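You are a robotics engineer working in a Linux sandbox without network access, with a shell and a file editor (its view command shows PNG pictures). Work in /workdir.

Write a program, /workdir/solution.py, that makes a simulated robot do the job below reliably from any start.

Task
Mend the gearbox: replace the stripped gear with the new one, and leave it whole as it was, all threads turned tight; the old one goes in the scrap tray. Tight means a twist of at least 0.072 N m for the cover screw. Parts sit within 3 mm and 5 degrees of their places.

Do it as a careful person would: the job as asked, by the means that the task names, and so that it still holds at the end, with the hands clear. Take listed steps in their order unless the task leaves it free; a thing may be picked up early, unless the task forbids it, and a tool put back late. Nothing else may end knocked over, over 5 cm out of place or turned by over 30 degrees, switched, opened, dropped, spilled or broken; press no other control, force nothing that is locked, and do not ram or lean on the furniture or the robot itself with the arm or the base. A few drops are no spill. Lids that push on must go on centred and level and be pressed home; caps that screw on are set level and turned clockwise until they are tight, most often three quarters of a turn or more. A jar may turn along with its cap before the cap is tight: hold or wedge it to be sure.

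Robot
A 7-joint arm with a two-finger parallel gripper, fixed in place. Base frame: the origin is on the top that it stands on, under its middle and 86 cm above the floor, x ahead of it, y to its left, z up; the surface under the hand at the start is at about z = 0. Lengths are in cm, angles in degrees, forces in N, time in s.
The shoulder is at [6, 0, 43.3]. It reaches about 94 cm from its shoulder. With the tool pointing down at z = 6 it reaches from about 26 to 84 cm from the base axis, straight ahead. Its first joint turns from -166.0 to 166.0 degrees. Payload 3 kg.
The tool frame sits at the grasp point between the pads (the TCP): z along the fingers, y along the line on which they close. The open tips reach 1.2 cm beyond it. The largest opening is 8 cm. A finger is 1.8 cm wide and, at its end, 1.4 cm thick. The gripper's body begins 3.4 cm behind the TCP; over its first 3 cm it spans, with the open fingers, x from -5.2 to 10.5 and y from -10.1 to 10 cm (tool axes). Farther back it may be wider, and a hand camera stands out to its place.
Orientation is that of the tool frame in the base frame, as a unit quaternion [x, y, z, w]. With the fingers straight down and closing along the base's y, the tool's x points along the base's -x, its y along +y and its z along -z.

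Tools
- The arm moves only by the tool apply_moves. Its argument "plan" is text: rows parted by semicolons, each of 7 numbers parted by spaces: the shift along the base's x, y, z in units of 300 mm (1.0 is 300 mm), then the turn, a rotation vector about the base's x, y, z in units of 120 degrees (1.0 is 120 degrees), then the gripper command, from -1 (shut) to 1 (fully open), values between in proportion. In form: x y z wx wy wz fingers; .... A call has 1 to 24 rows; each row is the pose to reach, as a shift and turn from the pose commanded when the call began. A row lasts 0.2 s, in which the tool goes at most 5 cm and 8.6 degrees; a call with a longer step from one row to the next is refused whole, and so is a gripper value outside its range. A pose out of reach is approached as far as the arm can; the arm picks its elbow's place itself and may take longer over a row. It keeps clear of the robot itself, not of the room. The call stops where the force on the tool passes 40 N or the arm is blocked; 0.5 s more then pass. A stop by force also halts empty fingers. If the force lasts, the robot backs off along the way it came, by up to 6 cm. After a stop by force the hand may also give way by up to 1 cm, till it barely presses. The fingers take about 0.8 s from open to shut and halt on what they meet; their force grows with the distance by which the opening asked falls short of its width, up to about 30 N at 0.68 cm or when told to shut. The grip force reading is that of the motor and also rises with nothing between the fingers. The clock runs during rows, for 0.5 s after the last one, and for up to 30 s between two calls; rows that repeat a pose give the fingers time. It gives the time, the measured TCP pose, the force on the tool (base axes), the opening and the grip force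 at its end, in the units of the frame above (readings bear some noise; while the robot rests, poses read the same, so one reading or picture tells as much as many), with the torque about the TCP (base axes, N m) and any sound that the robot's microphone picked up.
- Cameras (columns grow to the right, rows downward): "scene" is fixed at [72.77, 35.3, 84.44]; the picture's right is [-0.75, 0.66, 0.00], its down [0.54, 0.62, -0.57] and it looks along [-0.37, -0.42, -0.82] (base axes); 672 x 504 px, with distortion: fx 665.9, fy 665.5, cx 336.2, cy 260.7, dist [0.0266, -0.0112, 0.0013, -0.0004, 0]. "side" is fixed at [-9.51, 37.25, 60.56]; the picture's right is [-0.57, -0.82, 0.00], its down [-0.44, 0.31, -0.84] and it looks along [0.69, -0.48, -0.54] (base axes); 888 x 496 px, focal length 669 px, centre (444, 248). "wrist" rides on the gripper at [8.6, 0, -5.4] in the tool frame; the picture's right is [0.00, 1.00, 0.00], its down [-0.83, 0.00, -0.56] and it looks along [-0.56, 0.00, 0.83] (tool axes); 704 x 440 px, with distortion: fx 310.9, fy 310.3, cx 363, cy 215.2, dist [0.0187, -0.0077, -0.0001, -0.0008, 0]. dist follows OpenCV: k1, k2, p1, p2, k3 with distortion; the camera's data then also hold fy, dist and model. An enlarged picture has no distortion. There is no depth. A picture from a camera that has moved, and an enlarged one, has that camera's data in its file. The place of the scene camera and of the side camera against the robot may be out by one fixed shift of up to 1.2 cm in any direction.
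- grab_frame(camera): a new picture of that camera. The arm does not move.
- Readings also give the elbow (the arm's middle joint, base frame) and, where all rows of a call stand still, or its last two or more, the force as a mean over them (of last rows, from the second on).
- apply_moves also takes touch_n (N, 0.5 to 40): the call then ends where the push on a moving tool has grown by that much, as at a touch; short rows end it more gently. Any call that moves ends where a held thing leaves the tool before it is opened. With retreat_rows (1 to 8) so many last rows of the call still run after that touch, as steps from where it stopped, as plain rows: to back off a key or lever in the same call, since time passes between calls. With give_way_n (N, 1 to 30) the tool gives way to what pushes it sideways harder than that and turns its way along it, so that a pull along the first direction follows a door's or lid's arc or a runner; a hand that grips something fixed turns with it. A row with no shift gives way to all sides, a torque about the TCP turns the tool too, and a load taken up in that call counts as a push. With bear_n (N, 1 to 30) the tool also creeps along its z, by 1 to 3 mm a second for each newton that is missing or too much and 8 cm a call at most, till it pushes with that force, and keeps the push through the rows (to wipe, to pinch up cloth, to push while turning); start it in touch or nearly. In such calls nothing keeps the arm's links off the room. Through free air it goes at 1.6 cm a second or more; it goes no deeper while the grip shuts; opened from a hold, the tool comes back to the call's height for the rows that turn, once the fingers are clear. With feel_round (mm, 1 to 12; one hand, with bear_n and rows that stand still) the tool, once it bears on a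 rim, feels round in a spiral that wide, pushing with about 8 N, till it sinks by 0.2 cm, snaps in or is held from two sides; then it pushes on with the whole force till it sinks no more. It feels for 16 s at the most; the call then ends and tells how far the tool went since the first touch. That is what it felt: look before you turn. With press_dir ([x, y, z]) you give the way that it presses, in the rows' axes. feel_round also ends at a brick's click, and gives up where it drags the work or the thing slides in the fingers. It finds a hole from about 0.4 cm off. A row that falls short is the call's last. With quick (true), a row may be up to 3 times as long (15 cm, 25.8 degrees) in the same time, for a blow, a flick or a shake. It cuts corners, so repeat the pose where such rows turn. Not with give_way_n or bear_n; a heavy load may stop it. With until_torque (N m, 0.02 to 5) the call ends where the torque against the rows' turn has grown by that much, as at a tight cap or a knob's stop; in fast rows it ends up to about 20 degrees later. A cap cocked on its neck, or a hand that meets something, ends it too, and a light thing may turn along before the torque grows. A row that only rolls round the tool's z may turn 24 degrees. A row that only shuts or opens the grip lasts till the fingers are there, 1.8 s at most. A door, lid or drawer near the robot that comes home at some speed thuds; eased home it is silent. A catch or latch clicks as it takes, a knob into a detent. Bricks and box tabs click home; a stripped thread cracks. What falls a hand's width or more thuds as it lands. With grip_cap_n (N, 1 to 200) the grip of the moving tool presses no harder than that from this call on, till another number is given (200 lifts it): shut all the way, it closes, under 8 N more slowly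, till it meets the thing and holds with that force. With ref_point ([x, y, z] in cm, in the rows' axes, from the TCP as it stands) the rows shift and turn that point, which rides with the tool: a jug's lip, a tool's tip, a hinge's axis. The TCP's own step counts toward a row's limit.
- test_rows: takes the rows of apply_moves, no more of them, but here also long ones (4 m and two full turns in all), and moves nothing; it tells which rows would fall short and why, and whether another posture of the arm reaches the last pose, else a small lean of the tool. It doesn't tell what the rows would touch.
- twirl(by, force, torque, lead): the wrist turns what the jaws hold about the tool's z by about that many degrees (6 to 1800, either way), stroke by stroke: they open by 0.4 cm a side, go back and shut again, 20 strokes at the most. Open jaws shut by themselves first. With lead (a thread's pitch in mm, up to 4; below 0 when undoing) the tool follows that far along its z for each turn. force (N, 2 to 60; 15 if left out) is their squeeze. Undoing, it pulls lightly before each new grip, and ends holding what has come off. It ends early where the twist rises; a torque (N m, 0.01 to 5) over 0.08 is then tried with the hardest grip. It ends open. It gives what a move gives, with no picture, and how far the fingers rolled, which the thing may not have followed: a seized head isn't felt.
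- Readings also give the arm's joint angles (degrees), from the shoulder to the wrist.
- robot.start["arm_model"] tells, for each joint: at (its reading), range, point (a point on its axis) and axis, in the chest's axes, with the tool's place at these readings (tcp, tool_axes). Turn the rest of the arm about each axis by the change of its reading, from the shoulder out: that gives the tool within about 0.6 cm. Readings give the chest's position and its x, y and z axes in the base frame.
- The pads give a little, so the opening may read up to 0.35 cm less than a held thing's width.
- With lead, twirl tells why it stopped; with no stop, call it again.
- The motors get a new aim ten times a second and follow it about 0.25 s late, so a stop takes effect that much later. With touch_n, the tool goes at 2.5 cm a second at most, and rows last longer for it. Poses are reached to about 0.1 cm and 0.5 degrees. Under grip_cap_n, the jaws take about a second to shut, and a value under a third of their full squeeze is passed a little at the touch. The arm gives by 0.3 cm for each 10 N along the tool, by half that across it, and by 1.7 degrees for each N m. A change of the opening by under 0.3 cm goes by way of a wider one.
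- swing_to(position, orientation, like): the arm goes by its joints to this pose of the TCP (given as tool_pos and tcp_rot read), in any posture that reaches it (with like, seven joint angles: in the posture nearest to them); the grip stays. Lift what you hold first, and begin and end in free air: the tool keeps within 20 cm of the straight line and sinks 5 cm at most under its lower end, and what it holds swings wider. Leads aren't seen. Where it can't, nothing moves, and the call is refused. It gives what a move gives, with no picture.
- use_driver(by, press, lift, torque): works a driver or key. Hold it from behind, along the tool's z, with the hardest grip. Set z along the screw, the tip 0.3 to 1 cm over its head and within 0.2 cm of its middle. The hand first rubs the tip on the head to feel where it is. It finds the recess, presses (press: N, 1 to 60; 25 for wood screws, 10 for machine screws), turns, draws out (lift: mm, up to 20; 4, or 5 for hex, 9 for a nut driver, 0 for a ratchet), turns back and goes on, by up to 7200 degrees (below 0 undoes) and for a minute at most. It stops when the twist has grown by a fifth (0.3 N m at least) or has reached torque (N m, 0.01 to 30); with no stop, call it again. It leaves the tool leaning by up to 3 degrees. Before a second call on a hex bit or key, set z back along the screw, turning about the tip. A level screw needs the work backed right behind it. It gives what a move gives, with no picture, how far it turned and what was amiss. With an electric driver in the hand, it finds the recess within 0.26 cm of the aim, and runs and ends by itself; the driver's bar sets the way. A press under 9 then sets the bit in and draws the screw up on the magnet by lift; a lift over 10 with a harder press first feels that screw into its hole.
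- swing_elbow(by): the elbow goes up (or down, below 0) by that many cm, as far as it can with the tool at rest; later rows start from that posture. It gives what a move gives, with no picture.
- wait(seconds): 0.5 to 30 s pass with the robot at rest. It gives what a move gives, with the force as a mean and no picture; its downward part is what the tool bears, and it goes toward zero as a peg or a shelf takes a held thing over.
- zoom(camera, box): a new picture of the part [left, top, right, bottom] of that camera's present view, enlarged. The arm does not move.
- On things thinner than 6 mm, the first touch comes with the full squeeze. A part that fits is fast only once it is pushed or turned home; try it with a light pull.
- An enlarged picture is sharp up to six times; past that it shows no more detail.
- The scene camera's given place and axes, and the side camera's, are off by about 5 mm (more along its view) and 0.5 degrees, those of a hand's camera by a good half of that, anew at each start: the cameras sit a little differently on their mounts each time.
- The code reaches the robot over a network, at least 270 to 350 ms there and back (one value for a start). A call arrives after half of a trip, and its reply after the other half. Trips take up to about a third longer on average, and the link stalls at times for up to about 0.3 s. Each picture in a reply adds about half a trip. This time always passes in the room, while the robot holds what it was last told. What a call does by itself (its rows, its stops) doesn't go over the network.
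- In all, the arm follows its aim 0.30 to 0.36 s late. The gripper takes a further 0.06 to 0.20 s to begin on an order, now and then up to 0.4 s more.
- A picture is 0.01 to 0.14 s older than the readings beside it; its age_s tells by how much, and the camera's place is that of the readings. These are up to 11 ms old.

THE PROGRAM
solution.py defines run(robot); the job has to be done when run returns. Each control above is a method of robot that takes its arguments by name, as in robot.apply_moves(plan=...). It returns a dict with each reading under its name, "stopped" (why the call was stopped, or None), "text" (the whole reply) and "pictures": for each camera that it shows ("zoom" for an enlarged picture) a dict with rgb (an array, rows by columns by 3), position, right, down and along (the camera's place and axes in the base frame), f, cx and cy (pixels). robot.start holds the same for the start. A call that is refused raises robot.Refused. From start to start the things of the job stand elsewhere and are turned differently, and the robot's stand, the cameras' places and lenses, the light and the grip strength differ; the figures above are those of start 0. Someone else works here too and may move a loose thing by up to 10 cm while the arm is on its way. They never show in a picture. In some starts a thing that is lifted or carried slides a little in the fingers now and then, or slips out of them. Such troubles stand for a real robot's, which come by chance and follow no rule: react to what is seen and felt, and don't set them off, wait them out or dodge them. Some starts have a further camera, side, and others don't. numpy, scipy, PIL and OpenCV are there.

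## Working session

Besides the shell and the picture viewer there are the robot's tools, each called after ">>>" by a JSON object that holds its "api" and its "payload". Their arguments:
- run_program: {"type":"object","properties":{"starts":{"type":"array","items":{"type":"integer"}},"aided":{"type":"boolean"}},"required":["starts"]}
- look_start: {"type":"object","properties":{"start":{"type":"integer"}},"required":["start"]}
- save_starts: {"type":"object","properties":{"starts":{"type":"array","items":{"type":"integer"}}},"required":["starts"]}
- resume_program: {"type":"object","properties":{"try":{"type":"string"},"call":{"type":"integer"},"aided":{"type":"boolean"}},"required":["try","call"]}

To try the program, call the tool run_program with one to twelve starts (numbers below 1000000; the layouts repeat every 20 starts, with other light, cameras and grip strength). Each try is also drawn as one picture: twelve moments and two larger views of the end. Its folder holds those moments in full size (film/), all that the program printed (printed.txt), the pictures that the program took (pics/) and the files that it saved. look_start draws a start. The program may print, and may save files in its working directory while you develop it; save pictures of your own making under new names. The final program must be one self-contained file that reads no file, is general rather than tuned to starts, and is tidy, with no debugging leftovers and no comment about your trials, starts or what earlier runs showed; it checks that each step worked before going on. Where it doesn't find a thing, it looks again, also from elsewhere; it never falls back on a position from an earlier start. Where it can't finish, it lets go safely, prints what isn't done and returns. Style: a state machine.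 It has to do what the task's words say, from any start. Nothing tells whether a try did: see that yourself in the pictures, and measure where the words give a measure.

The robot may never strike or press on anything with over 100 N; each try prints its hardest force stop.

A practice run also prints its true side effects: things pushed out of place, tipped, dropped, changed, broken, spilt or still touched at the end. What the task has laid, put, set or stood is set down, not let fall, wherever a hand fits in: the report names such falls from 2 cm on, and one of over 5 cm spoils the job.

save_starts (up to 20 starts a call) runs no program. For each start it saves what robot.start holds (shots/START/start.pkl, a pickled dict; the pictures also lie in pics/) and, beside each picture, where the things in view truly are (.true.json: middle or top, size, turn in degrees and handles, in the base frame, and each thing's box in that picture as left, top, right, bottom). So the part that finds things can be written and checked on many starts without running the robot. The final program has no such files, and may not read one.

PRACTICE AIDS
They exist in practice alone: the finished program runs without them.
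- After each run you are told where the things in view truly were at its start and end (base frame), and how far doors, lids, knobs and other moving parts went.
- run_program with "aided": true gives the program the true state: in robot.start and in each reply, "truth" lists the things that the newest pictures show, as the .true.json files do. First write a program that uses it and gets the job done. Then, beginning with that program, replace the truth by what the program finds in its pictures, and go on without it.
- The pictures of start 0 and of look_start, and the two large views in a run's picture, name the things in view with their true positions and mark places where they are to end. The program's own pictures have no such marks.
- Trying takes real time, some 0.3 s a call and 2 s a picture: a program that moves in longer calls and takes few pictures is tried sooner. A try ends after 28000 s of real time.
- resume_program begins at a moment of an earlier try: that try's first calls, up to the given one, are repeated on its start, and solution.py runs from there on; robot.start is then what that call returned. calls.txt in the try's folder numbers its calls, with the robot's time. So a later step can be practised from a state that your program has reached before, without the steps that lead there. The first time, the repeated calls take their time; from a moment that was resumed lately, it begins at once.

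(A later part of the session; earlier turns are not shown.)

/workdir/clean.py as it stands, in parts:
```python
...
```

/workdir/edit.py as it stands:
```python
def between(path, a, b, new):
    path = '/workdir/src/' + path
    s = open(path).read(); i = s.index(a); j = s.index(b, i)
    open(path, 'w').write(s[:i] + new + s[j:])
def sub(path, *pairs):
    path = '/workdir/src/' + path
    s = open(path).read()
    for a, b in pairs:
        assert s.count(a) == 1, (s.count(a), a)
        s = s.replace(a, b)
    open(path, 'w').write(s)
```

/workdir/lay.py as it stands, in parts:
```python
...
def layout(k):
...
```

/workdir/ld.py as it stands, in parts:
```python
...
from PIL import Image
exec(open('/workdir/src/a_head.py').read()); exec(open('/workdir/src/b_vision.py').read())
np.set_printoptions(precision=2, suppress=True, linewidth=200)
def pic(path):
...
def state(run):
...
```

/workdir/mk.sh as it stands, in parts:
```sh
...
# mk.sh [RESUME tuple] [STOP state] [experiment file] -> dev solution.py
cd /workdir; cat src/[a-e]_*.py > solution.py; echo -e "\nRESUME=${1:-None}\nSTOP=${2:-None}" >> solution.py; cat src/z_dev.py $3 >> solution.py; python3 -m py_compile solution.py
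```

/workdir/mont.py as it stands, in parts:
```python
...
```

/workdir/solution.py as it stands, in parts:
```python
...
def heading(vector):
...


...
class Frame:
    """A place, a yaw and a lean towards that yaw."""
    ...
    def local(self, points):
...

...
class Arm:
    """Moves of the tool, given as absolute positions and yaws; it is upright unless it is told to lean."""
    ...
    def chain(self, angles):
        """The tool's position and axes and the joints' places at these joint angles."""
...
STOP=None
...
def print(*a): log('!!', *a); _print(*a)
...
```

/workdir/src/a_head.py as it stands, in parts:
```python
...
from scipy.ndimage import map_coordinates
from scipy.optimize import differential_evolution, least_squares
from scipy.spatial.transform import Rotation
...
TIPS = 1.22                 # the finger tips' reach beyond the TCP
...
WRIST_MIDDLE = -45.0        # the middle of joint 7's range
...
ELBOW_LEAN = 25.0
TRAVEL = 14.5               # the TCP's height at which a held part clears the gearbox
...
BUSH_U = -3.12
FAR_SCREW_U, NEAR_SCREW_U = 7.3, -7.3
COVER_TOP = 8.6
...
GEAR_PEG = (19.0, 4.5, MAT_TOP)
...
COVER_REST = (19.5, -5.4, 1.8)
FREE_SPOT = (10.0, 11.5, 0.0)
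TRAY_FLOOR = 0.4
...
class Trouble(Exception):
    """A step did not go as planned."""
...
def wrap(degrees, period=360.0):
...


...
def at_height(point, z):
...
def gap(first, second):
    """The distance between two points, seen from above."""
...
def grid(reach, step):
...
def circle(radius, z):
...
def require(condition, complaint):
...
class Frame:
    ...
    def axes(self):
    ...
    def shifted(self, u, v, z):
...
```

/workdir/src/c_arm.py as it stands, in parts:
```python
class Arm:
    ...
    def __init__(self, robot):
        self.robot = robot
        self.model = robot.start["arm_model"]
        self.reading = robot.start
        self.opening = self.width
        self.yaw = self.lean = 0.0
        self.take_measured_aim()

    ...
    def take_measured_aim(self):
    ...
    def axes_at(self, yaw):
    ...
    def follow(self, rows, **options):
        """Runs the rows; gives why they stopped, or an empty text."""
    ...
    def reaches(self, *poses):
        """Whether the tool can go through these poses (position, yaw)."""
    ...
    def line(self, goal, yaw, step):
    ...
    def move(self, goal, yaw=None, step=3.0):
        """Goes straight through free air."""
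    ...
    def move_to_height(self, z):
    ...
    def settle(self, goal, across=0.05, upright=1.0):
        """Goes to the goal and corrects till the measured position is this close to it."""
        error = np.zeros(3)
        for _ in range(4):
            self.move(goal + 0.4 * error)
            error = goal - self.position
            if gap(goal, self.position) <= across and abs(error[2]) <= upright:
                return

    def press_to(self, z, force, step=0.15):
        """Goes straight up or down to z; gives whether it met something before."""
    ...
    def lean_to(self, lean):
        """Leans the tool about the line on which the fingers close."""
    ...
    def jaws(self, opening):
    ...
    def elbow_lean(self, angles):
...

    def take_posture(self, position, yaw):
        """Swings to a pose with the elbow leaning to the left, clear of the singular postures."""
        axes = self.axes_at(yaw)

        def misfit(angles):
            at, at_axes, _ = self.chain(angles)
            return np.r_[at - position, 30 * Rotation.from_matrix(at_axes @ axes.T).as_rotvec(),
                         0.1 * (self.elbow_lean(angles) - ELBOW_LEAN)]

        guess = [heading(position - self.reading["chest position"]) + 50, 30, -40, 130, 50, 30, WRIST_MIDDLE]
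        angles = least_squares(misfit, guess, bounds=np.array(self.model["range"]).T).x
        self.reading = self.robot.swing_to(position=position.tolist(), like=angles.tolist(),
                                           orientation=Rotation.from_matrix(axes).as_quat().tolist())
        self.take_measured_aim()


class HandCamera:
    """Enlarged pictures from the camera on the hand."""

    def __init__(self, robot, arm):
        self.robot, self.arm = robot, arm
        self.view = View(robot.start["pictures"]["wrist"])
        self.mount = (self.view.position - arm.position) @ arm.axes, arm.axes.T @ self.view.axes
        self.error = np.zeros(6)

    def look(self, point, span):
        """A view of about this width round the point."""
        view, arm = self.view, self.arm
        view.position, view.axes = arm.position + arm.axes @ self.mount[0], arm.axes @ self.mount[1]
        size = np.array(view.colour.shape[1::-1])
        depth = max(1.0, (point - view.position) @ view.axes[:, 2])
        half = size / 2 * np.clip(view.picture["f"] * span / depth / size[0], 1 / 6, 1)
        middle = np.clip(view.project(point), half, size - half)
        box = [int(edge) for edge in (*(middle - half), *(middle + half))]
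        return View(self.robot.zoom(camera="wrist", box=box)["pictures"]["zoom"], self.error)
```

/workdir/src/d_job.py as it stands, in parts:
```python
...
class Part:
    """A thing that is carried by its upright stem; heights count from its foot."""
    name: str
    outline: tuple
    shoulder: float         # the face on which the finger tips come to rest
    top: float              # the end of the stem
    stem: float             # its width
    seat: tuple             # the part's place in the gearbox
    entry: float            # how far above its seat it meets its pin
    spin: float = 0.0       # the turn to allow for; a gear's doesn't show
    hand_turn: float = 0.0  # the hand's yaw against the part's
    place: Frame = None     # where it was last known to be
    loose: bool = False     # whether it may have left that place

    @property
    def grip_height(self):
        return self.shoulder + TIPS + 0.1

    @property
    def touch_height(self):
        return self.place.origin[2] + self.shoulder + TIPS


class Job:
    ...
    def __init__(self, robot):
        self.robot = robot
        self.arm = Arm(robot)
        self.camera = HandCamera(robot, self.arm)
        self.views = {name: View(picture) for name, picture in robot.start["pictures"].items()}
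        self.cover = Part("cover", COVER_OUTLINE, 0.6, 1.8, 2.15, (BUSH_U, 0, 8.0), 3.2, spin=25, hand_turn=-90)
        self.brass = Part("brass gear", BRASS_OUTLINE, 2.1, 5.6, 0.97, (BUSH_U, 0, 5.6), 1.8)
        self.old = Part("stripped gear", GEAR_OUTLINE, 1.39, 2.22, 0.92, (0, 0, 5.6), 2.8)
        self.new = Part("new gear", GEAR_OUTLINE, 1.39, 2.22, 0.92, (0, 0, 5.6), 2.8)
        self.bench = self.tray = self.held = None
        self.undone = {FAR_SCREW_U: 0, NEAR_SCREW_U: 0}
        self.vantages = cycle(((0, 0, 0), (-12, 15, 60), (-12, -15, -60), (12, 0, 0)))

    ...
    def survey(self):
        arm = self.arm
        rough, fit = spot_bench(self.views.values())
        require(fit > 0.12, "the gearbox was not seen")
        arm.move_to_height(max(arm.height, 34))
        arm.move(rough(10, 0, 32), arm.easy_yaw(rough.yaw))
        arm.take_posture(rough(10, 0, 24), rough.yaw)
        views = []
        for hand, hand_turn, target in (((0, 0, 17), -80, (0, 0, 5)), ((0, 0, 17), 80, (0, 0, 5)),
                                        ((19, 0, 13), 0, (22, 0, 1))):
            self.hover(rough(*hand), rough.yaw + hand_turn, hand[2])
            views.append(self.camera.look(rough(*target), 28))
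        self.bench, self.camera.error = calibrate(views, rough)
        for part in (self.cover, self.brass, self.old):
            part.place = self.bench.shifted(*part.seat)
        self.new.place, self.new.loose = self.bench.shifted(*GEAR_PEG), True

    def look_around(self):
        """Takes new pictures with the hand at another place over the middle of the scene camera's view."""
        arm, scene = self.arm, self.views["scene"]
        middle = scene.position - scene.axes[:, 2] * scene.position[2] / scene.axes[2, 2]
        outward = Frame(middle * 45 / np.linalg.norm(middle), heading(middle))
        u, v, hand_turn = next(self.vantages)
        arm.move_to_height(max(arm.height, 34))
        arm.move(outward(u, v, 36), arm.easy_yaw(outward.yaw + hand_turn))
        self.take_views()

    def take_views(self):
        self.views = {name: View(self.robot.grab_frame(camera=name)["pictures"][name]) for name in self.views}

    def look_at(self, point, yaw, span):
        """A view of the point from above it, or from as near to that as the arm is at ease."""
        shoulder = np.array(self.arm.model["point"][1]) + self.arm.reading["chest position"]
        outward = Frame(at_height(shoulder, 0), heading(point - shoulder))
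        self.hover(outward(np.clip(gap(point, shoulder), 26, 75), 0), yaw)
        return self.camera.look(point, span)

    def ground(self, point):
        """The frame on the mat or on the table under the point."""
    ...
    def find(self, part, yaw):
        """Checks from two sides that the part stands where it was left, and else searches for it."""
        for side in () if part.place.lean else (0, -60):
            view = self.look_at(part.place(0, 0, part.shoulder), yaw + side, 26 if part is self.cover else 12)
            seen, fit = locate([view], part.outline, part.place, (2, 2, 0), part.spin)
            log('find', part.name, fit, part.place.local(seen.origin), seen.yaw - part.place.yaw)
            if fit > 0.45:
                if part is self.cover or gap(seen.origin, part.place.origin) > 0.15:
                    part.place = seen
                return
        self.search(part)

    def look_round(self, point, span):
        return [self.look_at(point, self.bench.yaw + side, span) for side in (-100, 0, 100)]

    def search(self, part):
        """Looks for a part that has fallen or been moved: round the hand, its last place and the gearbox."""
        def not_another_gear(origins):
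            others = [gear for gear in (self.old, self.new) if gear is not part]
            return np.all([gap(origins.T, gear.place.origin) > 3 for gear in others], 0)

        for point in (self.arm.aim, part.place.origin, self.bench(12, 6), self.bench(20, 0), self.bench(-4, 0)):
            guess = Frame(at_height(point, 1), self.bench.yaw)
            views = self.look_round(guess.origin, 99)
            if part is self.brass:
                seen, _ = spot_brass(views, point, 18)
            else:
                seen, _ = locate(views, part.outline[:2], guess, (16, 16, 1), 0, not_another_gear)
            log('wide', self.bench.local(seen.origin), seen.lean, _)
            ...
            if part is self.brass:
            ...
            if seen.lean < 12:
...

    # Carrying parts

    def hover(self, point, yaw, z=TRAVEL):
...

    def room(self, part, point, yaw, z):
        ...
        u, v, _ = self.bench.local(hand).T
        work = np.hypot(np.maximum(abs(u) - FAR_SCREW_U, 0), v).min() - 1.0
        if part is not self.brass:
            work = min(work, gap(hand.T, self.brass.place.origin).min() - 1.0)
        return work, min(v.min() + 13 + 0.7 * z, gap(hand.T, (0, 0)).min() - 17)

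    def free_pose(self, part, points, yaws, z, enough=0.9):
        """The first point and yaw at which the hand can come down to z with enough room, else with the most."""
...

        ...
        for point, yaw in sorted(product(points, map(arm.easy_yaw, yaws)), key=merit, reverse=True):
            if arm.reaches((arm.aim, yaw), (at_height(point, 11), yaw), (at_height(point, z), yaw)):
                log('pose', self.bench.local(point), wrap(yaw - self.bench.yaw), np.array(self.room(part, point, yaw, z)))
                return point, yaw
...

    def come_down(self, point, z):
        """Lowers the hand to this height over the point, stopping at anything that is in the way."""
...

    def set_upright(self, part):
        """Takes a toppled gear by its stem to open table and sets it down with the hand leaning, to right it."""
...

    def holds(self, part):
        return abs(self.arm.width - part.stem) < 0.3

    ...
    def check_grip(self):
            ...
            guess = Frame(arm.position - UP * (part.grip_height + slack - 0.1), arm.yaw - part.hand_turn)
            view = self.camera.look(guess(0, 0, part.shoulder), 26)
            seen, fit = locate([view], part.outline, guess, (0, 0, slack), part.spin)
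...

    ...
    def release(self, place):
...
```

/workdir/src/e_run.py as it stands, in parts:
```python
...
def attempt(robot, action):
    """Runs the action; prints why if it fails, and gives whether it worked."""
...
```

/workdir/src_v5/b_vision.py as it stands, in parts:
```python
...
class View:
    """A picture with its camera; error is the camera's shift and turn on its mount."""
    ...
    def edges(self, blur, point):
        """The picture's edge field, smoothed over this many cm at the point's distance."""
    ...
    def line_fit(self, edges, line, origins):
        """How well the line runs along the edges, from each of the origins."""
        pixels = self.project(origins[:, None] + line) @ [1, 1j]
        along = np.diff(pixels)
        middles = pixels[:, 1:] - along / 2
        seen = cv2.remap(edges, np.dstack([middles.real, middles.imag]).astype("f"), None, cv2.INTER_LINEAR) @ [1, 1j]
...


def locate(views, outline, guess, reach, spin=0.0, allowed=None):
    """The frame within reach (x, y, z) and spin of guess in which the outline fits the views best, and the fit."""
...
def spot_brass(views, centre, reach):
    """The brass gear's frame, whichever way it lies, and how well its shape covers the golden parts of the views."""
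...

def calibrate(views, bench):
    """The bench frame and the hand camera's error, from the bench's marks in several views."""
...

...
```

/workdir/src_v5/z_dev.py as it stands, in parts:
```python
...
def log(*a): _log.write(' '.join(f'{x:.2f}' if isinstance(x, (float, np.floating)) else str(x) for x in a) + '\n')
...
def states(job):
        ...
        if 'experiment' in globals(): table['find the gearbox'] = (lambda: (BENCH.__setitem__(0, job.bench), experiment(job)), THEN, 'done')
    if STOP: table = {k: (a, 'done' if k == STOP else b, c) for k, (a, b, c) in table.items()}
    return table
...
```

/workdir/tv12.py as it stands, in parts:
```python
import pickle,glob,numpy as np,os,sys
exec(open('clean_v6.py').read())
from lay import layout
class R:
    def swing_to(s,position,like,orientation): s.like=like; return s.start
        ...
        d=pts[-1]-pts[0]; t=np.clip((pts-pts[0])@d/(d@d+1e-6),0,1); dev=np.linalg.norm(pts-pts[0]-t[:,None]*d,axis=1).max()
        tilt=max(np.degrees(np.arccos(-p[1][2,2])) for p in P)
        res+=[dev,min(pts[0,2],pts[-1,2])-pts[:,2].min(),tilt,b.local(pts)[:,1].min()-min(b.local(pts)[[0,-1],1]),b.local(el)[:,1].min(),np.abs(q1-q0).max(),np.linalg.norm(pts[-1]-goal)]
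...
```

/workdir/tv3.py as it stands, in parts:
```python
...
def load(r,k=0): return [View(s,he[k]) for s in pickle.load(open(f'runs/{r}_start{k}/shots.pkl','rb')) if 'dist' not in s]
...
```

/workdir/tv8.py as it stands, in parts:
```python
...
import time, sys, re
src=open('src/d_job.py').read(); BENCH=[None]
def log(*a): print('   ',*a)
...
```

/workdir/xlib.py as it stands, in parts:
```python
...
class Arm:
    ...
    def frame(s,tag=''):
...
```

```bash
cd /workdir && python3 - <<'E'
from edit import *
sub('c_arm.py',('''        angles = least_squares(misfit, guess, bounds=np.array(self.model["range"]).T).x
''','''        low, high = np.array(self.model["range"]).T
        angles = least_squares(misfit, np.clip(guess, low + 1, high - 1), bounds=(low, high)).x
'''))
E
python3 clean.py; sed -i "s/clean_v6.py/solution.py/; s/np.arccos(-p\[1\]\[2,2\])/np.arccos(min(1,-p[1][2,2]))/" tv12.py; python3 tv12.py
```

```text
1045 lines; long: []
dev sink tilt toolv elbowv dq err | in place
[[ 435.    34.3    0.    39.5    0.    -0.7  151.5    0.    31.7    0.    33.9    0.     1.9  155.3    0.2]
 [1018.    28.3    0.    36.     0.    -0.5  145.7    0.    25.7    0.    26.4   -1.7    1.8  147.3    0.2]
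 [1007.    11.2    0.    30.     0.    -3.9  125.     0.     0.4    0.     0.3    0.    18.4   29.     0. ]
 [1019.     9.6    6.9   19.9    0.    -1.4   77.6    0.     2.2    0.     1.7   -0.    -0.6   51.9    0. ]
 [   6.     9.5    8.    19.2    0.     1.5   93.3    0.     1.5    0.     1.3    0.     5.9   41.6    0. ]
 [1013.     9.2    7.3   22.2    0.    -0.1  131.9    0.     1.     0.     0.9    0.    12.9   34.7    0. ]
 [  19.     8.7    7.8   14.8    0.     5.3   94.3    0.     2.9    0.     2.9    0.     5.3   58.8    0. ]
 [   3.     8.5    7.7   14.9    0.     1.4  114.7    0.     2.7    0.     2.6    0.     5.2   58.4    0. ]
 [ 519.     8.4    7.6   13.7    0.     5.2   94.8    0.     3.4    0.     3.4    0.     5.6   63.6    0. ]
 [1008.     8.3    0.     8.3   -0.1    4.5   98.3    0.     4.3    0.     2.3    0.     4.5   74.5    0. ]]
[ 0.   2.   0.   1.8 -1.2 -5.8 41.6  0.   0.   0.   0.1 -1.8 -5.8 29.   0. ]
[1022.    34.3    8.    39.5    0.    11.5  151.5    0.    31.7    7.2   33.9    0.    18.4  155.3    1.4]
```

```bash
cd /workdir && cat > tv13.py <<'E'
import pickle,glob,numpy as np,os,sys
exec(open('solution.py').read())
from lay import layout
class R: pass
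out=[]
for f in glob.glob('shots/*/start.pkl')+glob.glob('runs/03[5]*/start.pkl'):
    s=pickle.load(open(f,'rb')); r=R(); r.start=s; a=Arm(r)
    k=int(f.split('/')[1].split('start')[-1]); T,G,psi=layout(k%20); b=Frame(G,psi)
    res=[]
    for goal in (b(10,0,34),a.position):
        q0,q1=np.array(s['joint angles']),np.array([heading(goal-a.model['point'][1]),-20,0,150,0,50,0])
        P=[a.chain(q0+(q1-q0)*t) for t in np.linspace(0,1,21)]
        pts=np.array([p[0] for p in P]); el=np.array([p[2][3] for p in P])
        d=pts[-1]-pts[0]; t=np.clip((pts-pts[0])@d/(d@d+1e-6),0,1); dev=np.linalg.norm(pts-pts[0]-t[:,None]*d,axis=1).max()
        tilt=max(np.degrees(np.arccos(min(1,-p[1][2,2]))) for p in P)
        res+=[dev,min(pts[0,2],pts[-1,2])-pts[:,2].min(),tilt,b.local(pts)[:,1].min()-min(b.local(pts)[[0,-1],1]),b.local(el)[:,1].min(),np.abs(q1-q0).max()]
    out.append((k,*res))
print(P[-1][0],P[-1][1],q1,a.model['point'][:2])
out=np.array(out); np.set_printoptions(precision=1,suppress=True,linewidth=200)
print('dev sink tilt toolv elbowv dq | in place')
print(out[np.argsort(-out[:,1])][:6]); print(out.min(0)); print(out.max(0))
E
python3 tv13.py
```

```text
[46.4  2.7 36.7] [[-1.  -0.1  0. ]
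 [-0.1  1.   0. ]
 [-0.   0.  -1. ]] [  3.8 -20.    0.  150.    0.   50.    0. ] [[6.0, 0.0, 0.0], [6.0, 0.0, 0.0]]
dev sink tilt toolv elbowv dq | in place
[[ 435.    16.7    0.    15.7    0.    -1.1  102.9   16.     0.    15.7    0.    -2.7  113.1]
 [1018.    14.3    0.    13.3    0.    -1.2   98.4   13.9    0.    13.3    0.    -3.   110.8]
 [1008.     4.6    0.     3.2    0.     4.1   43.4    3.2    0.     3.2    0.     4.5   43.4]
 [1012.     4.1    0.     0.1    0.     4.9   44.4    0.5    0.     0.1    0.     2.9   41.2]
 [1007.     3.7    0.     3.1    0.    -1.2   84.3    3.     0.     3.1    0.     0.9   42.5]
 [   1.     3.7    0.     0.2    0.     4.9   40.6    0.7    0.     0.2    0.     3.1   36.8]]
[ 0.   0.   0.   0.   0.  -5.8  6.8  0.   0.   0.  -0.2 -5.8  6.4]
[1022.    16.7    0.    15.7    0.     5.2  102.9   16.     0.    15.7    0.     7.2  113.1]
```

```bash
cd /workdir && grep -A22 '!! Trouble' runs/035_start1017/log.txt | grep -v "truth\|zoom" | cut -c1-150 | tail -16; grep -h "^pose" runs/035*/log.txt | grep -v "^pose \[19\|^pose \[26" | cut -c1-80; grep -h -B3 "passed 40\|40 N" runs/035*/log.txt | grep -v truth | cut -c1-250 | head -20
```

```text
!! Trouble: a careful move was stopped (out of reach).
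  230 462.0 apply  [-24.04  -3.12  13.52] y-84 j7 33 el9 F [0.3, 0.3, 0.1] T 0.03 w 0.92 25.80  
== lift the stripped gear call 230
== scrap the stripped gear call 230
  231 463.3 apply  [-24.    -3.14  14.58] y-84 j7 39 el9 F [0.5, -0.2, -0.3] T 0.02 w 0.92 26.20  
  232 464.7 apply  [-24.02  -3.75  14.58] y-90 j7 42 el9 F [0.1, -0.4, 0.7] T -0.02 w 0.92 26.30  
tray Frame(origin=array([ 8.45, 31.63,  0.  ]), yaw=-87.0, lean=0.0) 0.94
pose [-22.09  -2.7    0.4 ] -75.76 [3.9  4.39]
  241 469.1 apply  [-24.    -3.75  14.58] y-76 j7 30 el8 F [-0.4, -0.1, -0.3] T 0.00 w 0.92 26.30  
  242 470.7 apply  [-21.9   -2.61  10.97] y-75 j7 17 el10 F [-0.9, 0.7, -0.1] T 0.01 w 0.92 26.40  
  243 474.4 apply {'touch_n': 4} [-22.07  -2.6    4.3 ] y-75 j7 -6 el10 F [-0.5, 0.6, -0.3] T -0.02 w 0.92 26.10  
  244 475.8 apply  [-22.07  -2.6    4.3 ] y-75 j7 -6 el10 F [0.5, -0.3, -0.7] T 0.00 w 0.92 26.60  
  245 477.1 apply  [-22.19  -2.65   4.27] y-75 j7 -7 el10 F [0.2, -0.4, 0.0] T 0.00 w 0.92 25.70  
  246 478.5 apply  [-22.18  -2.65   4.27] y-75 j7 -7 el10 F [-0.6, -0.3, -0.5] T 0.05 w 0.92 26.70  
  247 479.9 apply  [-22.09  -2.73   4.39] y-75 j7 -6 el10 F [0.5, 0.1, -0.2] T 0.02 w 0.92 26.40  
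pose [-21.14  -4.69   0.4 ] -97.53 [3.32 3.45]
pose [-23.75  -2.8    0.4 ] -82.24 [5.58 5.3 ]
pose [-14.8  -10.64   0.4 ] -90.00 [ 1.45 -1.22]
pose [-18.94  -5.34   0.4 ] -97.29 [2.5  2.83]
pose [-19.09  -6.37   0.4 ] -87.06 [2.12 1.54]
pose [-18.34   1.95   0.4 ] -8.24 [5.01 5.82]
pose [-23.56  -5.73   0.4 ] -88.71 [5.59 3.46]
pose [-23.44  -4.91   0.4 ] -91.18 [5.23 4.3 ]
pose [-24.03  -3.06   0.4 ] -83.41 [5.9 5.2]
pose [-22.09  -2.7    0.4 ] -75.76 [3.9  4.39]
pose [-16.   -1.5   0.4] -0.71 [2.48 2.51]
pose [-22.06  -8.22   0.4 ] -88.94 [5.65 1.01]
  514 1044.1 apply  [-7.28 -0.01 11.3 ] y29 j7 -123 el12 F [0.6, -0.7, -1.0] T -0.02 w 1.63 0.10  
  515 1046.2 apply  [-7.27 -0.02 11.29] y29 j7 -123 el12 F [0.1, -0.2, -0.2] T -0.02 w 0.00 23.10  
  516 1047.6 apply  [-7.26  0.   11.1 ] y29 j7 -124 el12 F [0.2, 0.7, 0.0] T -0.04 w 0.00 22.40  
  517 1050.7 apply {'touch_n': 3} [-7.3  -0.05 10.26] y29 j7 -126 el14 F [0.0, -1.2, 0.3] T -0.01 w 0.00 0.10 stopped in row 11: the force on the tool passed its limit at 40 N (the readings are from after the stop) 
--
  509 1033.2 apply  [-7.27  0.05 11.  ] y81 j7 -112 el-1 F [-0.1, -0.4, 0.3] T 0.00 w 0.00 29.50  
  510 1034.6 apply  [-7.24  0.06 11.1 ] y81 j7 -112 el-1 F [-0.1, 0.0, 0.2] T 0.01 w 0.00 29.60  
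  511 1036.0 apply  [-7.34 -0.03 11.  ] y81 j7 -112 el-1 F [-0.4, 0.3, -0.4] T 0.00 w 0.00 29.10  
  512 1039.1 apply {'touch_n': 3} [-7.31 -0.03 10.22] y81 j7 -112 el-2 F [-0.1, 0.8, 0.0] T 0.00 w 0.00 0.00 stopped in row 11: the force on the tool passed its limit at 40 N (the readings are from after the stop) 
--
  474 918.4 apply  [-7.31  0.05 10.01] y140 j7 -125 el-5 F [-1.5, 2.3, -0.3] T -0.01 w 0.80 25.90  
  475 921.4 apply {'until_torque': 0.06} [-7.28  0.01  9.92] y-81 j7 46 el16 F [-2.7, 2.4, 1.6] T 0.02 w 0.80 25.70  
  476 922.6 apply  [-7.42 -0.07  9.83] y-80 j7 47 el16 F [0.0, 0.9, 0.1] T 0.00 w 1.71 0.10 stopped in row 2: the force on the tool passed its limit at 40 N (the readings are from after the stop) 
```

```bash
cd /workdir && python3 mont.py 6 260 $(for k in 1000 1001 1002 1003 1004 1005 1006 1007 1008 1009 1010 1011; do echo runs/034_start$k/pics/000_scene.png; done) $(for k in 1012 1013 1014 1015 1016 1017 1018 1019 1022; do echo runs/035_start$k/pics/000_scene.png; done) shots/288/pics/000_scene.png shots/435/pics/000_scene.png shots/519/pics/000_scene.png
```

```text
(no output)
```

View /workdir/view/m.png

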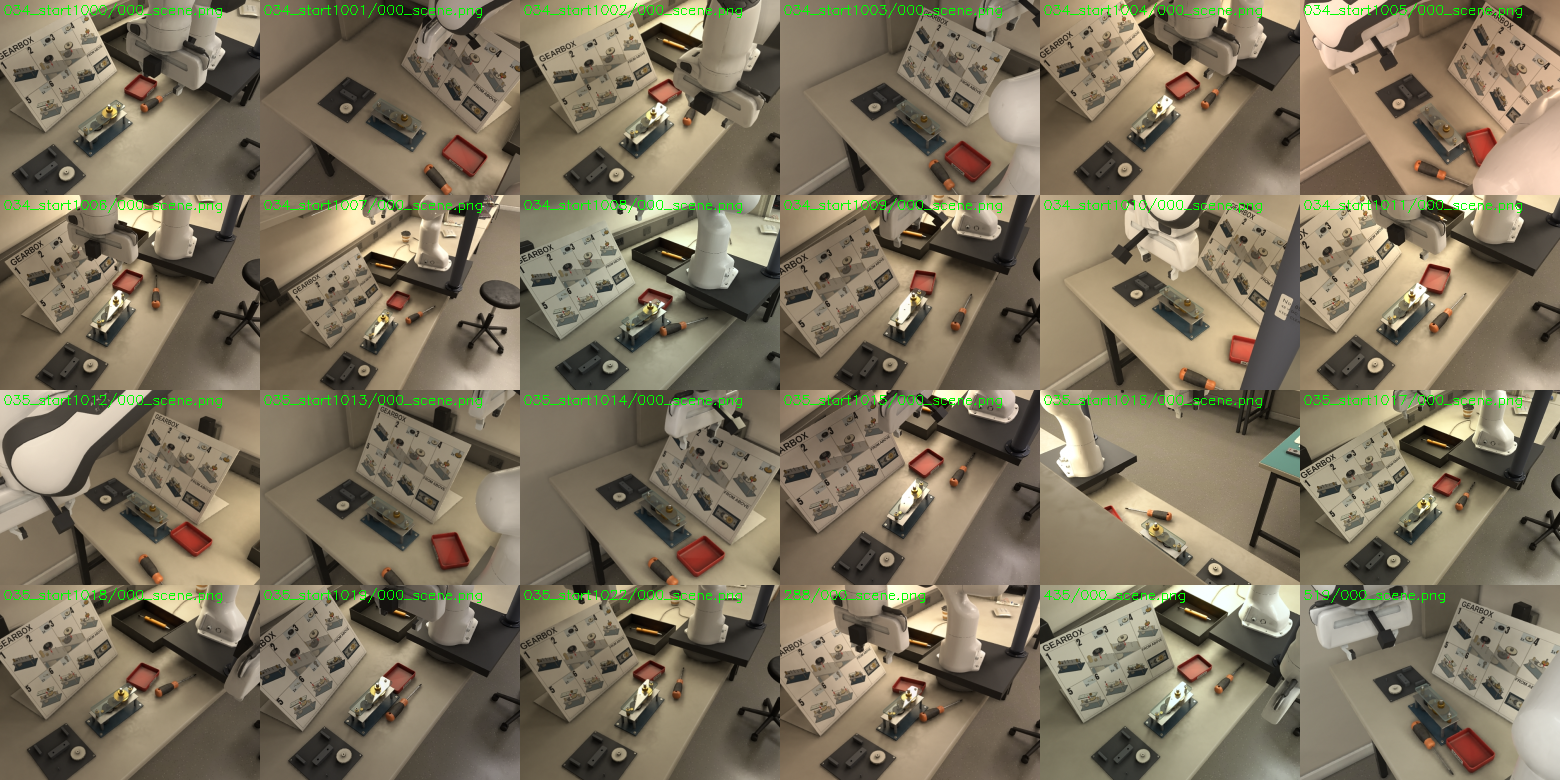

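```bash
cd /workdir && python3 - <<'E'
from edit import *
sub('a_head.py',('from scipy.optimize import differential_evolution, least_squares','from scipy.optimize import differential_evolution, least_squares, minimize'))
sub('b_vision.py',('''        """How well the line runs along the edges, from each of the origins."""
''','''        """How well the line runs along the edges, from each of the origins."""
        if len(origins) > 20000:
            return np.concatenate([self.line_fit(edges, line, half) for half in np.array_split(origins, 2)])
'''),
('''def calibrate(views, bench):''','''def spot_gear(views, centres):
    """A white gear's frame, whichever way it lies with its upper face near one of the centres, and the fit."""
    def face(numbers):
        """From the middle of the face and its lean towards x and y."""
        return Frame(numbers[:3], heading(numbers[3:]), 20 * np.hypot(*numbers[3:]))

    def fit(line, frame, origins):
        return np.mean([view.line_fit(edges, line @ frame.axes.T, origins) for view, edges in fields], 0)

    def misfit(numbers, lines=(circle(2.17, 0), circle(0.2, 0.9))):
        return -np.average([fit(line, face(numbers), numbers[None, :3])[0] for line in lines], weights=(3, 1))

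    fields, seeds = [(view, view.edges(0.15, centres.mean(0))) for view in views], []
    for lean in (np.zeros(2), *circle(1.4, 0)[:-1:3, :2]):
        fits = fit(circle(2.17, 0), face(np.r_[0, 0, 0, lean]), centres)
        seeds.append(np.r_[centres[fits.argmax()], lean])
    for blur in (0.15, 0.07):
        fields = [(view, view.edges(blur, centres.mean(0))) for view in views]
        seeds = [minimize(misfit, seed, method="Nelder-Mead",
                          options={"initial_simplex": seed + 2 * blur * np.eye(6, 5), "maxfev": 250}).x for seed in seeds]
    best = min(seeds, key=misfit)
    upper = face(best)
    hub = fit(circle(0.5, 0.99), upper, upper.origin + grid((0.1, 0.1, 0.1), 0.05)).max()
    log('hub', hub)
    if hub > 0.4:
        return Frame(upper(0, 0, 0.99), upper.yaw + 180, 180 - upper.lean), -misfit(best)
    return Frame(upper(0, 0, -1.39), upper.yaw, upper.lean), -misfit(best)


def calibrate(views, bench):'''))
E
cat > tv14.py <<'E'
from ld import *
import ld,time
ld.log=print
def cen(b,point,reach):
    p=at_height(point,1.7)+grid((reach,reach,0.3),0.3)
    return p
if __name__=='__main__':
  b,err=state('035_start1014')
  V=[View(pic(f'runs/035_start1014/pics/{n}_zoom.png'),err) for n in (294,297,299)]
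  t=time.time(); f,fit=spot_gear(V,cen(b,b(19,4.5),15)); print(b.local(f(0,0,1.11)),wrap(f.yaw-b.yaw),f.lean,fit,time.time()-t)
  V=[View(pic(f'runs/035_start1014/pics/{n}_zoom.png'),err) for n in (290,292)]
  t=time.time(); f,fit=spot_gear(V,cen(b,b(21,4.5),2)); print(b.local(f(0,0,1.11)),wrap(f.yaw-b.yaw),f.lean,fit,time.time()-t)
E
python3 tv14.py
```

```text
hub 0.3942756227097679
[21.9   4.67  1.69] 170.54218749345176 28.975089356854426 0.7334064509254276 3.238199472427368
hub 0.6151566168228507
[21.87  4.67  1.77] -10.556330852155043 150.06425654964733 0.6715320998994949 0.9952836036682129
```

```bash
cd /workdir && python3 - <<'E'
from edit import *
sub('a_head.py',('FREE_SPOT = (10.0, 11.5, 0.0)','FREE_SPOT = (13.0, 13.0, 0.0)'),
 ('FAR_SCREW_U, NEAR','BLACK_GEAR_U = 2.8\nFAR_SCREW_U, NEAR'))
between('c_arm.py','    def take_posture','class HandCamera','''    def swing(self, angles):
        position, axes, _ = self.chain(angles)
        self.reading = self.robot.swing_to(position=position.tolist(), like=angles.tolist(),
                                           orientation=Rotation.from_matrix(axes).as_quat().tolist())
        self.take_measured_aim()

    def face(self, direction, wrist_angle=0):
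        """Draws the hand in, high and upright, with the elbow up and the arm pointing in this direction."""
        if self.height < 24:
            self.follow(self.line(at_height(self.aim, 24), self.yaw, 2.0))
        ready = np.array([direction, -20, 0, 150, 0, 50, wrist_angle], float)
        self.swing((self.reading["joint angles"] + ready) / 2)
        self.swing(ready)

    def take_posture(self, position, yaw):
        """Swings to a pose with the elbow leaning to the left, clear of the singular postures."""
        axes = self.axes_at(yaw)

        def misfit(angles):
            at, at_axes, _ = self.chain(angles)
            return np.r_[at - position, 30 * Rotation.from_matrix(at_axes @ axes.T).as_rotvec(),
                         0.1 * (self.elbow_lean(angles) - ELBOW_LEAN)]

        guess = [heading(position - self.shoulder) + 50, 30, -40, 130, 50, 30, WRIST_MIDDLE]
        low, high = np.array(self.model["range"]).T
        self.swing(least_squares(misfit, np.clip(guess, low + 1, high - 1), bounds=(low, high)).x)


''')
sub('c_arm.py',('''        self.reading = robot.start
''','''        self.reading = robot.start
        self.shoulder = np.add(self.model["point"][1], self.reading["chest position"])
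'''))
sub('d_job.py',('''        arm.move_to_height(max(arm.height, 34))
        arm.move(rough(10, 0, 32)''','''        arm.face(heading(rough(10, 0) - arm.shoulder))
        arm.move(rough(10, 0, 32)'''),
 ('cycle(((0, 0, 0), (-12, 15, 60), (-12, -15, -60), (12, 0, 0)))','cycle(((0, 0), (35, 60), (-25, -60), (15, -120)))'),
 ('''        shoulder = np.array(self.arm.model["point"][1]) + self.arm.reading["chest position"]
''','''        shoulder = self.arm.shoulder
'''))
between('d_job.py','''        """Takes new pictures with the hand''','    def take_views','''        """Takes new pictures with the arm at another bearing from the middle of the scene camera's view."""
        scene = self.views["scene"]
        middle = scene.position - scene.axes[:, 2] * scene.position[2] / scene.axes[2, 2]
        bearing, wrist_angle = next(self.vantages)
        self.arm.face(heading(middle - self.arm.shoulder) + bearing, wrist_angle)
        self.take_views()

''')
between('d_job.py','    def search(self','    # Carrying parts','''    def gear_places(self, part, point, reach):
        """Where round the point a white gear's face may be: over the table or the gearbox, and not at another gear."""
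        places = at_height(point, 4.8) + grid((reach, reach, 3.6), 0.3)
        u, v, z = self.bench.local(places).T
        possible = (z < 2.5) | (z > 6) & (abs(u) < 8) & (abs(v) < 4)
        for other in ((self.new if part is self.old else self.old).place.origin, self.bench(BLACK_GEAR_U, 0)):
            possible &= gap(places.T, other) > 2
        return places[possible]

    def spot(self, part, point, reach, span):
        """Looks round the point from three sides; gives the part's frame, however it lies, and the fit."""
        views = [self.look_at(point, self.bench.yaw + side, span) for side in (-100, 0, 100)]
        if part is self.cover:
            seen, fit = locate(views, part.outline[:2], Frame(at_height(point, 1), 0), (reach, reach, 1))
        elif part is self.brass:
            seen, fit = spot_brass(views, point, reach)
        else:
            seen, fit = spot_gear(views, self.gear_places(part, point, reach))
        log('spot', self.bench.local(seen(0, 0, part.top / 2)), seen.lean, wrap(seen.yaw - self.bench.yaw), fit)
        if seen.lean > 168:
            return Frame(seen.origin, self.bench.yaw - 90, 180), fit
        if seen.lean < 12:
            return locate(views, part.outline, Frame(seen.origin, self.bench.yaw), (1.2, 1.2, 0.8), part.spin and 180)
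        return seen, fit

    def search(self, part):
        """Looks for a part that has fallen or been moved: round the hand, its last place and the gearbox."""
        for point in (self.arm.aim, part.place.origin, self.bench(12, 6), self.bench(20, 0), self.bench(-4, 0)):
            seen, _ = self.spot(part, point, 17, 99)
            seen, fit = self.spot(part, seen(0, 0, part.shoulder), 3, part.span + 2)
            log('seen', self.bench.local(seen(0, 0, part.top / 2)), seen.lean, fit)
            if fit > 0.43:
                part.place = seen
                return
        raise Trouble(f"the {part.name} was not found")

''')
between('d_job.py','    def look_round','    def gear_places','')
sub('d_job.py',('26 if part is self.cover else 12)','part.span)'),('guess(0, 0, part.shoulder), 26)','guess(0, 0, part.shoulder), part.span)'),
 ('''    spin: float = 0.0 ''','''    span: float = 12.0      # the width of a close view of it
    spin: float = 0.0 '''),
 ('''(BUSH_U, 0, 8.0), 3.2, spin=25, hand_turn=-90)''','''(BUSH_U, 0, 8.0), 3.2,
                          span=26, spin=25, hand_turn=-90)'''))
between('d_job.py','    def set_upright','    def holds','''    def take_fallen(self, part, lean=0):
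        """Takes a toppled gear by the end of its stem or hub; gives how far the hand is from square to its lean."""
        arm, place = self.arm, part.place
        end = place(0, 0, 0 if self.hub_up(part) else min(part.top + 0.2, part.shoulder + 2.8))
        z = max(end[2] - 0.6, self.ground(end).origin[2] + 0.2) + TIPS
        turns = sorted(range(-180, 180, 15), key=lambda angle: (abs(wrap(angle, 180)), abs(angle)))
        _, yaw = self.free_pose(part, [end], np.add(place.yaw + 180, turns), z)
        self.hover(end, yaw)
        arm.jaws(part.stem + 1.3)
        arm.lean_to(lean)
        self.come_down(end, z + 1.0)
        arm.press_to(z, 4)
        arm.jaws(0)
        require(self.holds(part), f"the fingers missed the {part.name}")
        self.held = part
        return wrap(yaw - place.yaw - 180)

    def hub_up(self, part):
        return part is not self.brass and part.place.lean > 90

    def set_upright(self, part):
        """Sets a toppled gear down on open table, with the hand leaning so as to right it as far as it can."""
        arm, place, spot = self.arm, part.place, self.bench.shifted(*FREE_SPOT)
        there = gap(place.origin, spot.origin) < 6 and abs(wrap(place.yaw + 90 - spot.yaw)) < 45
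        turn_over = there and self.hub_up(part)
        askew = self.take_fallen(part, -30 if turn_over else 0)
        self.hover(spot.origin, spot.yaw + 90 + askew, 8 if there else TRAVEL)
        arm.move_to_height(8)
        if turn_over:
            arm.lean_to(72)
        elif abs(askew) < 20 and not self.hub_up(part):
            arm.lean_to(min(place.lean, 55))
        arm.press_to(3.0 if turn_over else 2.3, 3, 0.2)
        self.release(spot)
        arm.move(arm.aim - 3 * arm.axes[:, 2], step=1.0)
        arm.move_to_height(TRAVEL)
        arm.lean_to(0)

''')
sub('d_job.py',('''        for _ in range(4):
            if part.place.lean:
''','''        if part is self.old and part.place.lean:
            self.take_fallen(part)
            return
        for _ in range(6):
            if part.place.lean:
'''),
('''        work = np.hypot(np.maximum(abs(u) - FAR_SCREW_U, 0), v).min() - 1.0
        if part is not self.brass:
            work = min(work, gap(hand.T, self.brass.place.origin).min() - 1.0)
        return work, min(''','''        work = np.hypot(np.maximum(abs(u) - FAR_SCREW_U, 0), v).min() - 1.0
        if part is not self.brass:
            work = min(work, gap(hand.T, self.brass.place.origin).min() - 1.0)
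        return work if z < COVER_TOP - 1 else np.inf, min('''),
('''            if arm.reaches((arm.aim, yaw), (at_height(point, 11), yaw), (at_height(point, z), yaw)):
''','''            way = arm.aim, at_height(point, 11), at_height(0.98 * point, z + 2), at_height(point, z)
            if arm.reaches(*((position, yaw) for position in way)):
'''))
E
cat > xb.py <<'E'

THEN = 'done'
def experiment(job):
    arm, b = job.arm, job.bench
    job.hover(b(*FREE_SPOT[:2]), b.yaw + 90)
    arm.jaws(2.2)
    for a in (-25, -33, -40, -48, 55, 65, 72, 80):
        arm.move_to_height(9); arm.lean_to(a)
        arm.press_to(5.5, 3, 0.3) or arm.press_to(1.0, 3, 0.15)
        log('LEAN', a, arm.height, arm.reading['ft_torque'], arm.reading['joint angles'])
    arm.move_to_height(TRAVEL); arm.lean_to(0)
E
./mk.sh "('035_start1014',245)" None xb.py; python3 - <<'E'
import pickle,glob,numpy as np
from scipy.spatial.transform import Rotation as R
M=[]
for f in glob.glob('/workdir/shots/*/start.pkl'):
    s=pickle.load(open(f,'rb')); A=R.from_quat(s['tcp_rot']).as_matrix(); w=s['pictures']['wrist']
    M.append([*((np.array(w['position'])-s['tool_pos'])@A),*(np.array(w['along'])@A),w['f']])
print(np.min(M,0).round(2),np.max(M,0).round(2))
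E
```

```text
[ 8.580e+00 -5.000e-02 -5.520e+00 -5.600e-01 -0.000e+00  8.300e-01
  3.109e+02] [ 8.660e+00  5.000e-02 -5.460e+00 -5.600e-01  0.000e+00  8.300e-01
  3.109e+02]
```

>>> {"api": "resume_program", "payload": {"try": "035_start1014", "call": 245, "aided": true}}

```text
start 1014: the program ran to its end; ended at 652 s after 79 calls; force stops 0; side effects: none; picture: runs/036_start1014/film.png
truly, at the start (base frame, cm): black gear middle [58.7, -4.9, 6.4], turned 180.0 degrees; new gear middle [74.9, -0.4, 1.5], turned 180.0 degrees; brass output gear middle [52.8, -4.9, 8.4], turned 180.0 degrees; gearbox cover middle [55.9, -4.9, 8.9], turned 180.0 degrees; cover screw middle [63.2, -4.9, 8.2], turned 180.0 degrees; cover screw middle [48.6, -4.9, 8.2], turned 180.0 degrees; stripped gear middle [55.9, -4.9, 6.7], turned 180.0 degrees; scrap tray top [38.2, -4.9, 0.4], turned 87.0 degrees; leaflet middle [56.3, -25.8, 13.3], turned 179.0 degrees; scrap tray middle [38.2, -4.9, 1.3], turned 87.0 degrees; cross screwdriver middle [35.5, 7.4, 1.5], turned -176.0 degrees
truly, at the end (base frame, cm): black gear middle [58.7, -4.9, 6.4], turned 180.0 degrees; new gear middle [74.9, -0.5, 1.5], turned 157.0 degrees; brass output gear middle [82.1, -0.4, 3.2], turned 180.0 degrees; gearbox cover middle [78.5, -10.2, 2.7], turned -179.0 degrees; cover screw middle [85.9, -10.2, 2.0], turned -148.0 degrees; cover screw middle [71.3, -10.3, 2.0], turned -159.0 degrees; stripped gear middle [37.6, -2.9, 1.5], turned 172.0 degrees; scrap tray top [38.2, -4.9, 0.4], turned 87.0 degrees; leaflet middle [56.3, -25.8, 13.3], turned 179.0 degrees; scrap tray middle [38.2, -4.9, 1.3], turned 87.0 degrees; cross screwdriver middle [35.5, 7.4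, 1.5], turned -176.0 degrees
The gearbox is mended.
```

```bash
cd /workdir && grep -B1 "LEAN" runs/036_start1014/log.txt | grep -v "^--" | cut -c1-230
```

```text
  255 523.2 apply {'touch_n': 3} [12.84 13.09  1.51] y90 j7 -128 el1 F [-0.4, -0.2, 0.7] T 0.02 w 2.18 0.00 stopped in row 23: the force on the tool changed by as much as was asked 
LEAN -25 1.51 [-0.02, 0.01, 0.02] [5.8, 58.1, -1.5, 94.8, 49.1, 35.4, -127.8]
  260 536.3 apply {'touch_n': 3} [12.89 13.11  1.53] y90 j7 -134 el-2 F [0.1, 0.1, 1.0] T 0.02 w 2.20 0.10 stopped in row 23: the force on the tool changed by as much as was asked 
LEAN -33 1.53 [0.01, 0.03, 0.02] [0.2, 59.2, 2.3, 93.2, 52.8, 39.9, -133.8]
  265 548.5 apply {'touch_n': 3} [12.89 13.11  2.38] y90 j7 -138 el-4 F [-0.2, 0.4, 0.4] T 0.00 w 2.17 0.10 stopped in row 18: the force on the tool changed by as much as was asked 
LEAN -40 2.38 [0.02, -0.02, 0.0] [-4.0, 59.5, 4.7, 92.2, 55.5, 45.3, -137.8]
  270 559.6 apply {'touch_n': 3} [12.89 13.08  3.75] y90 j7 -141 el-7 F [1.0, 0.5, -0.3] T -0.01 w 2.17 0.10 stopped in row 11: the force on the tool changed by as much as was asked 
LEAN -48 3.75 [0.03, -0.03, -0.01] [-9.2, 59.8, 8.1, 91.5, 56.8, 50.9, -140.8]
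  291 591.6 apply {'touch_n': 3} [12.86 13.09  1.71] y90 j7 -58 el50 F [-0.3, -0.2, 0.1] T 0.00 w 2.17 0.10 stopped in row 22: the force on the tool changed by as much as was asked 
LEAN 55 1.71 [0.02, -0.03, 0.0] [53.3, 84.1, -44.8, 77.1, 0.6, 58.6, -58.4]
  296 603.3 apply {'touch_n': 3} [12.87 13.1   2.85] y90 j7 -54 el51 F [-0.3, -0.5, -0.4] T 0.03 w 2.17 0.10 stopped in row 16: the force on the tool changed by as much as was asked 
LEAN 65 2.85 [-0.01, 0.01, 0.03] [53.2, 87.1, -45.0, 71.3, -7.1, 67.5, -53.9]
  301 614.3 apply {'touch_n': 3} [12.89 13.09  3.56] y90 j7 -51 el50 F [-0.1, 0.3, 0.8] T 0.03 w 2.17 0.00 stopped in row 13: the force on the tool changed by as much as was asked 
LEAN 72 3.56 [0.07, 0.0, 0.03] [51.8, 89.2, -43.8, 66.1, -13.0, 74.4, -51.4]
  306 624.2 apply {'touch_n': 3} [12.95 13.11  4.35] y91 j7 -49 el46 F [0.2, 0.7, 0.1] T 0.01 w 2.17 0.10 stopped in row 8: the force on the tool changed by as much as was asked 
LEAN 80 4.35 [0.06, -0.01, 0.01] [48.5, 91.7, -40.6, 58.5, -21.6, 83.8, -48.9]
```

```bash
cd /workdir && python3 - <<'E'
from edit import *
sub('d_job.py',('-30 if turn_over','-40 if turn_over'),('arm.lean_to(72)','arm.lean_to(62)'),('3.0 if turn_over else 2.3','2.75 if turn_over else 2.3'))
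sub('z_dev.py',('''    if STOP: table''','''    elif 'experiment' in globals(): table['undo the far screw'] = (lambda: experiment(job), THEN, 'done')
    if STOP: table'''))
E
cat > xc.py <<'E'

THEN = 'done'
def experiment(job):
    arm, b, part = job.arm, job.bench, job.new
    rng = np.random.default_rng(int(abs(job.robot.start['tool_pos'][0]) * 100))
    def retry(*actions):
        for _ in range(5):
            if all(attempt(job.robot, a) for a in actions): return True
            attempt(job.robot, job.recover) or attempt(job.robot, job.recover)
        raise Trouble('gave up')
    for i in range(3):
        log('== drop', i, 'call', job.robot.n)
        retry(partial(job.pick, part))
        where = b(19 + rng.uniform(-1.2, 1.2), 4.5 + rng.uniform(-1.2, 1.2)) if i != 1 else b(rng.uniform(12, 17), rng.uniform(0, 5))
        job.hover(where, b.yaw + rng.uniform(-30, 30))
        arm.lean_to(rng.choice([0, 20, 50]))
        arm.jaws(2.2); job.held = None
        arm.lean_to(0)
        retry(partial(job.pick, part), partial(job.slide_on, b.shifted(*GEAR_PEG)))
        log('== back on its peg', i)
E
./mk.sh None None xc.py
```

```text
(no output)
```

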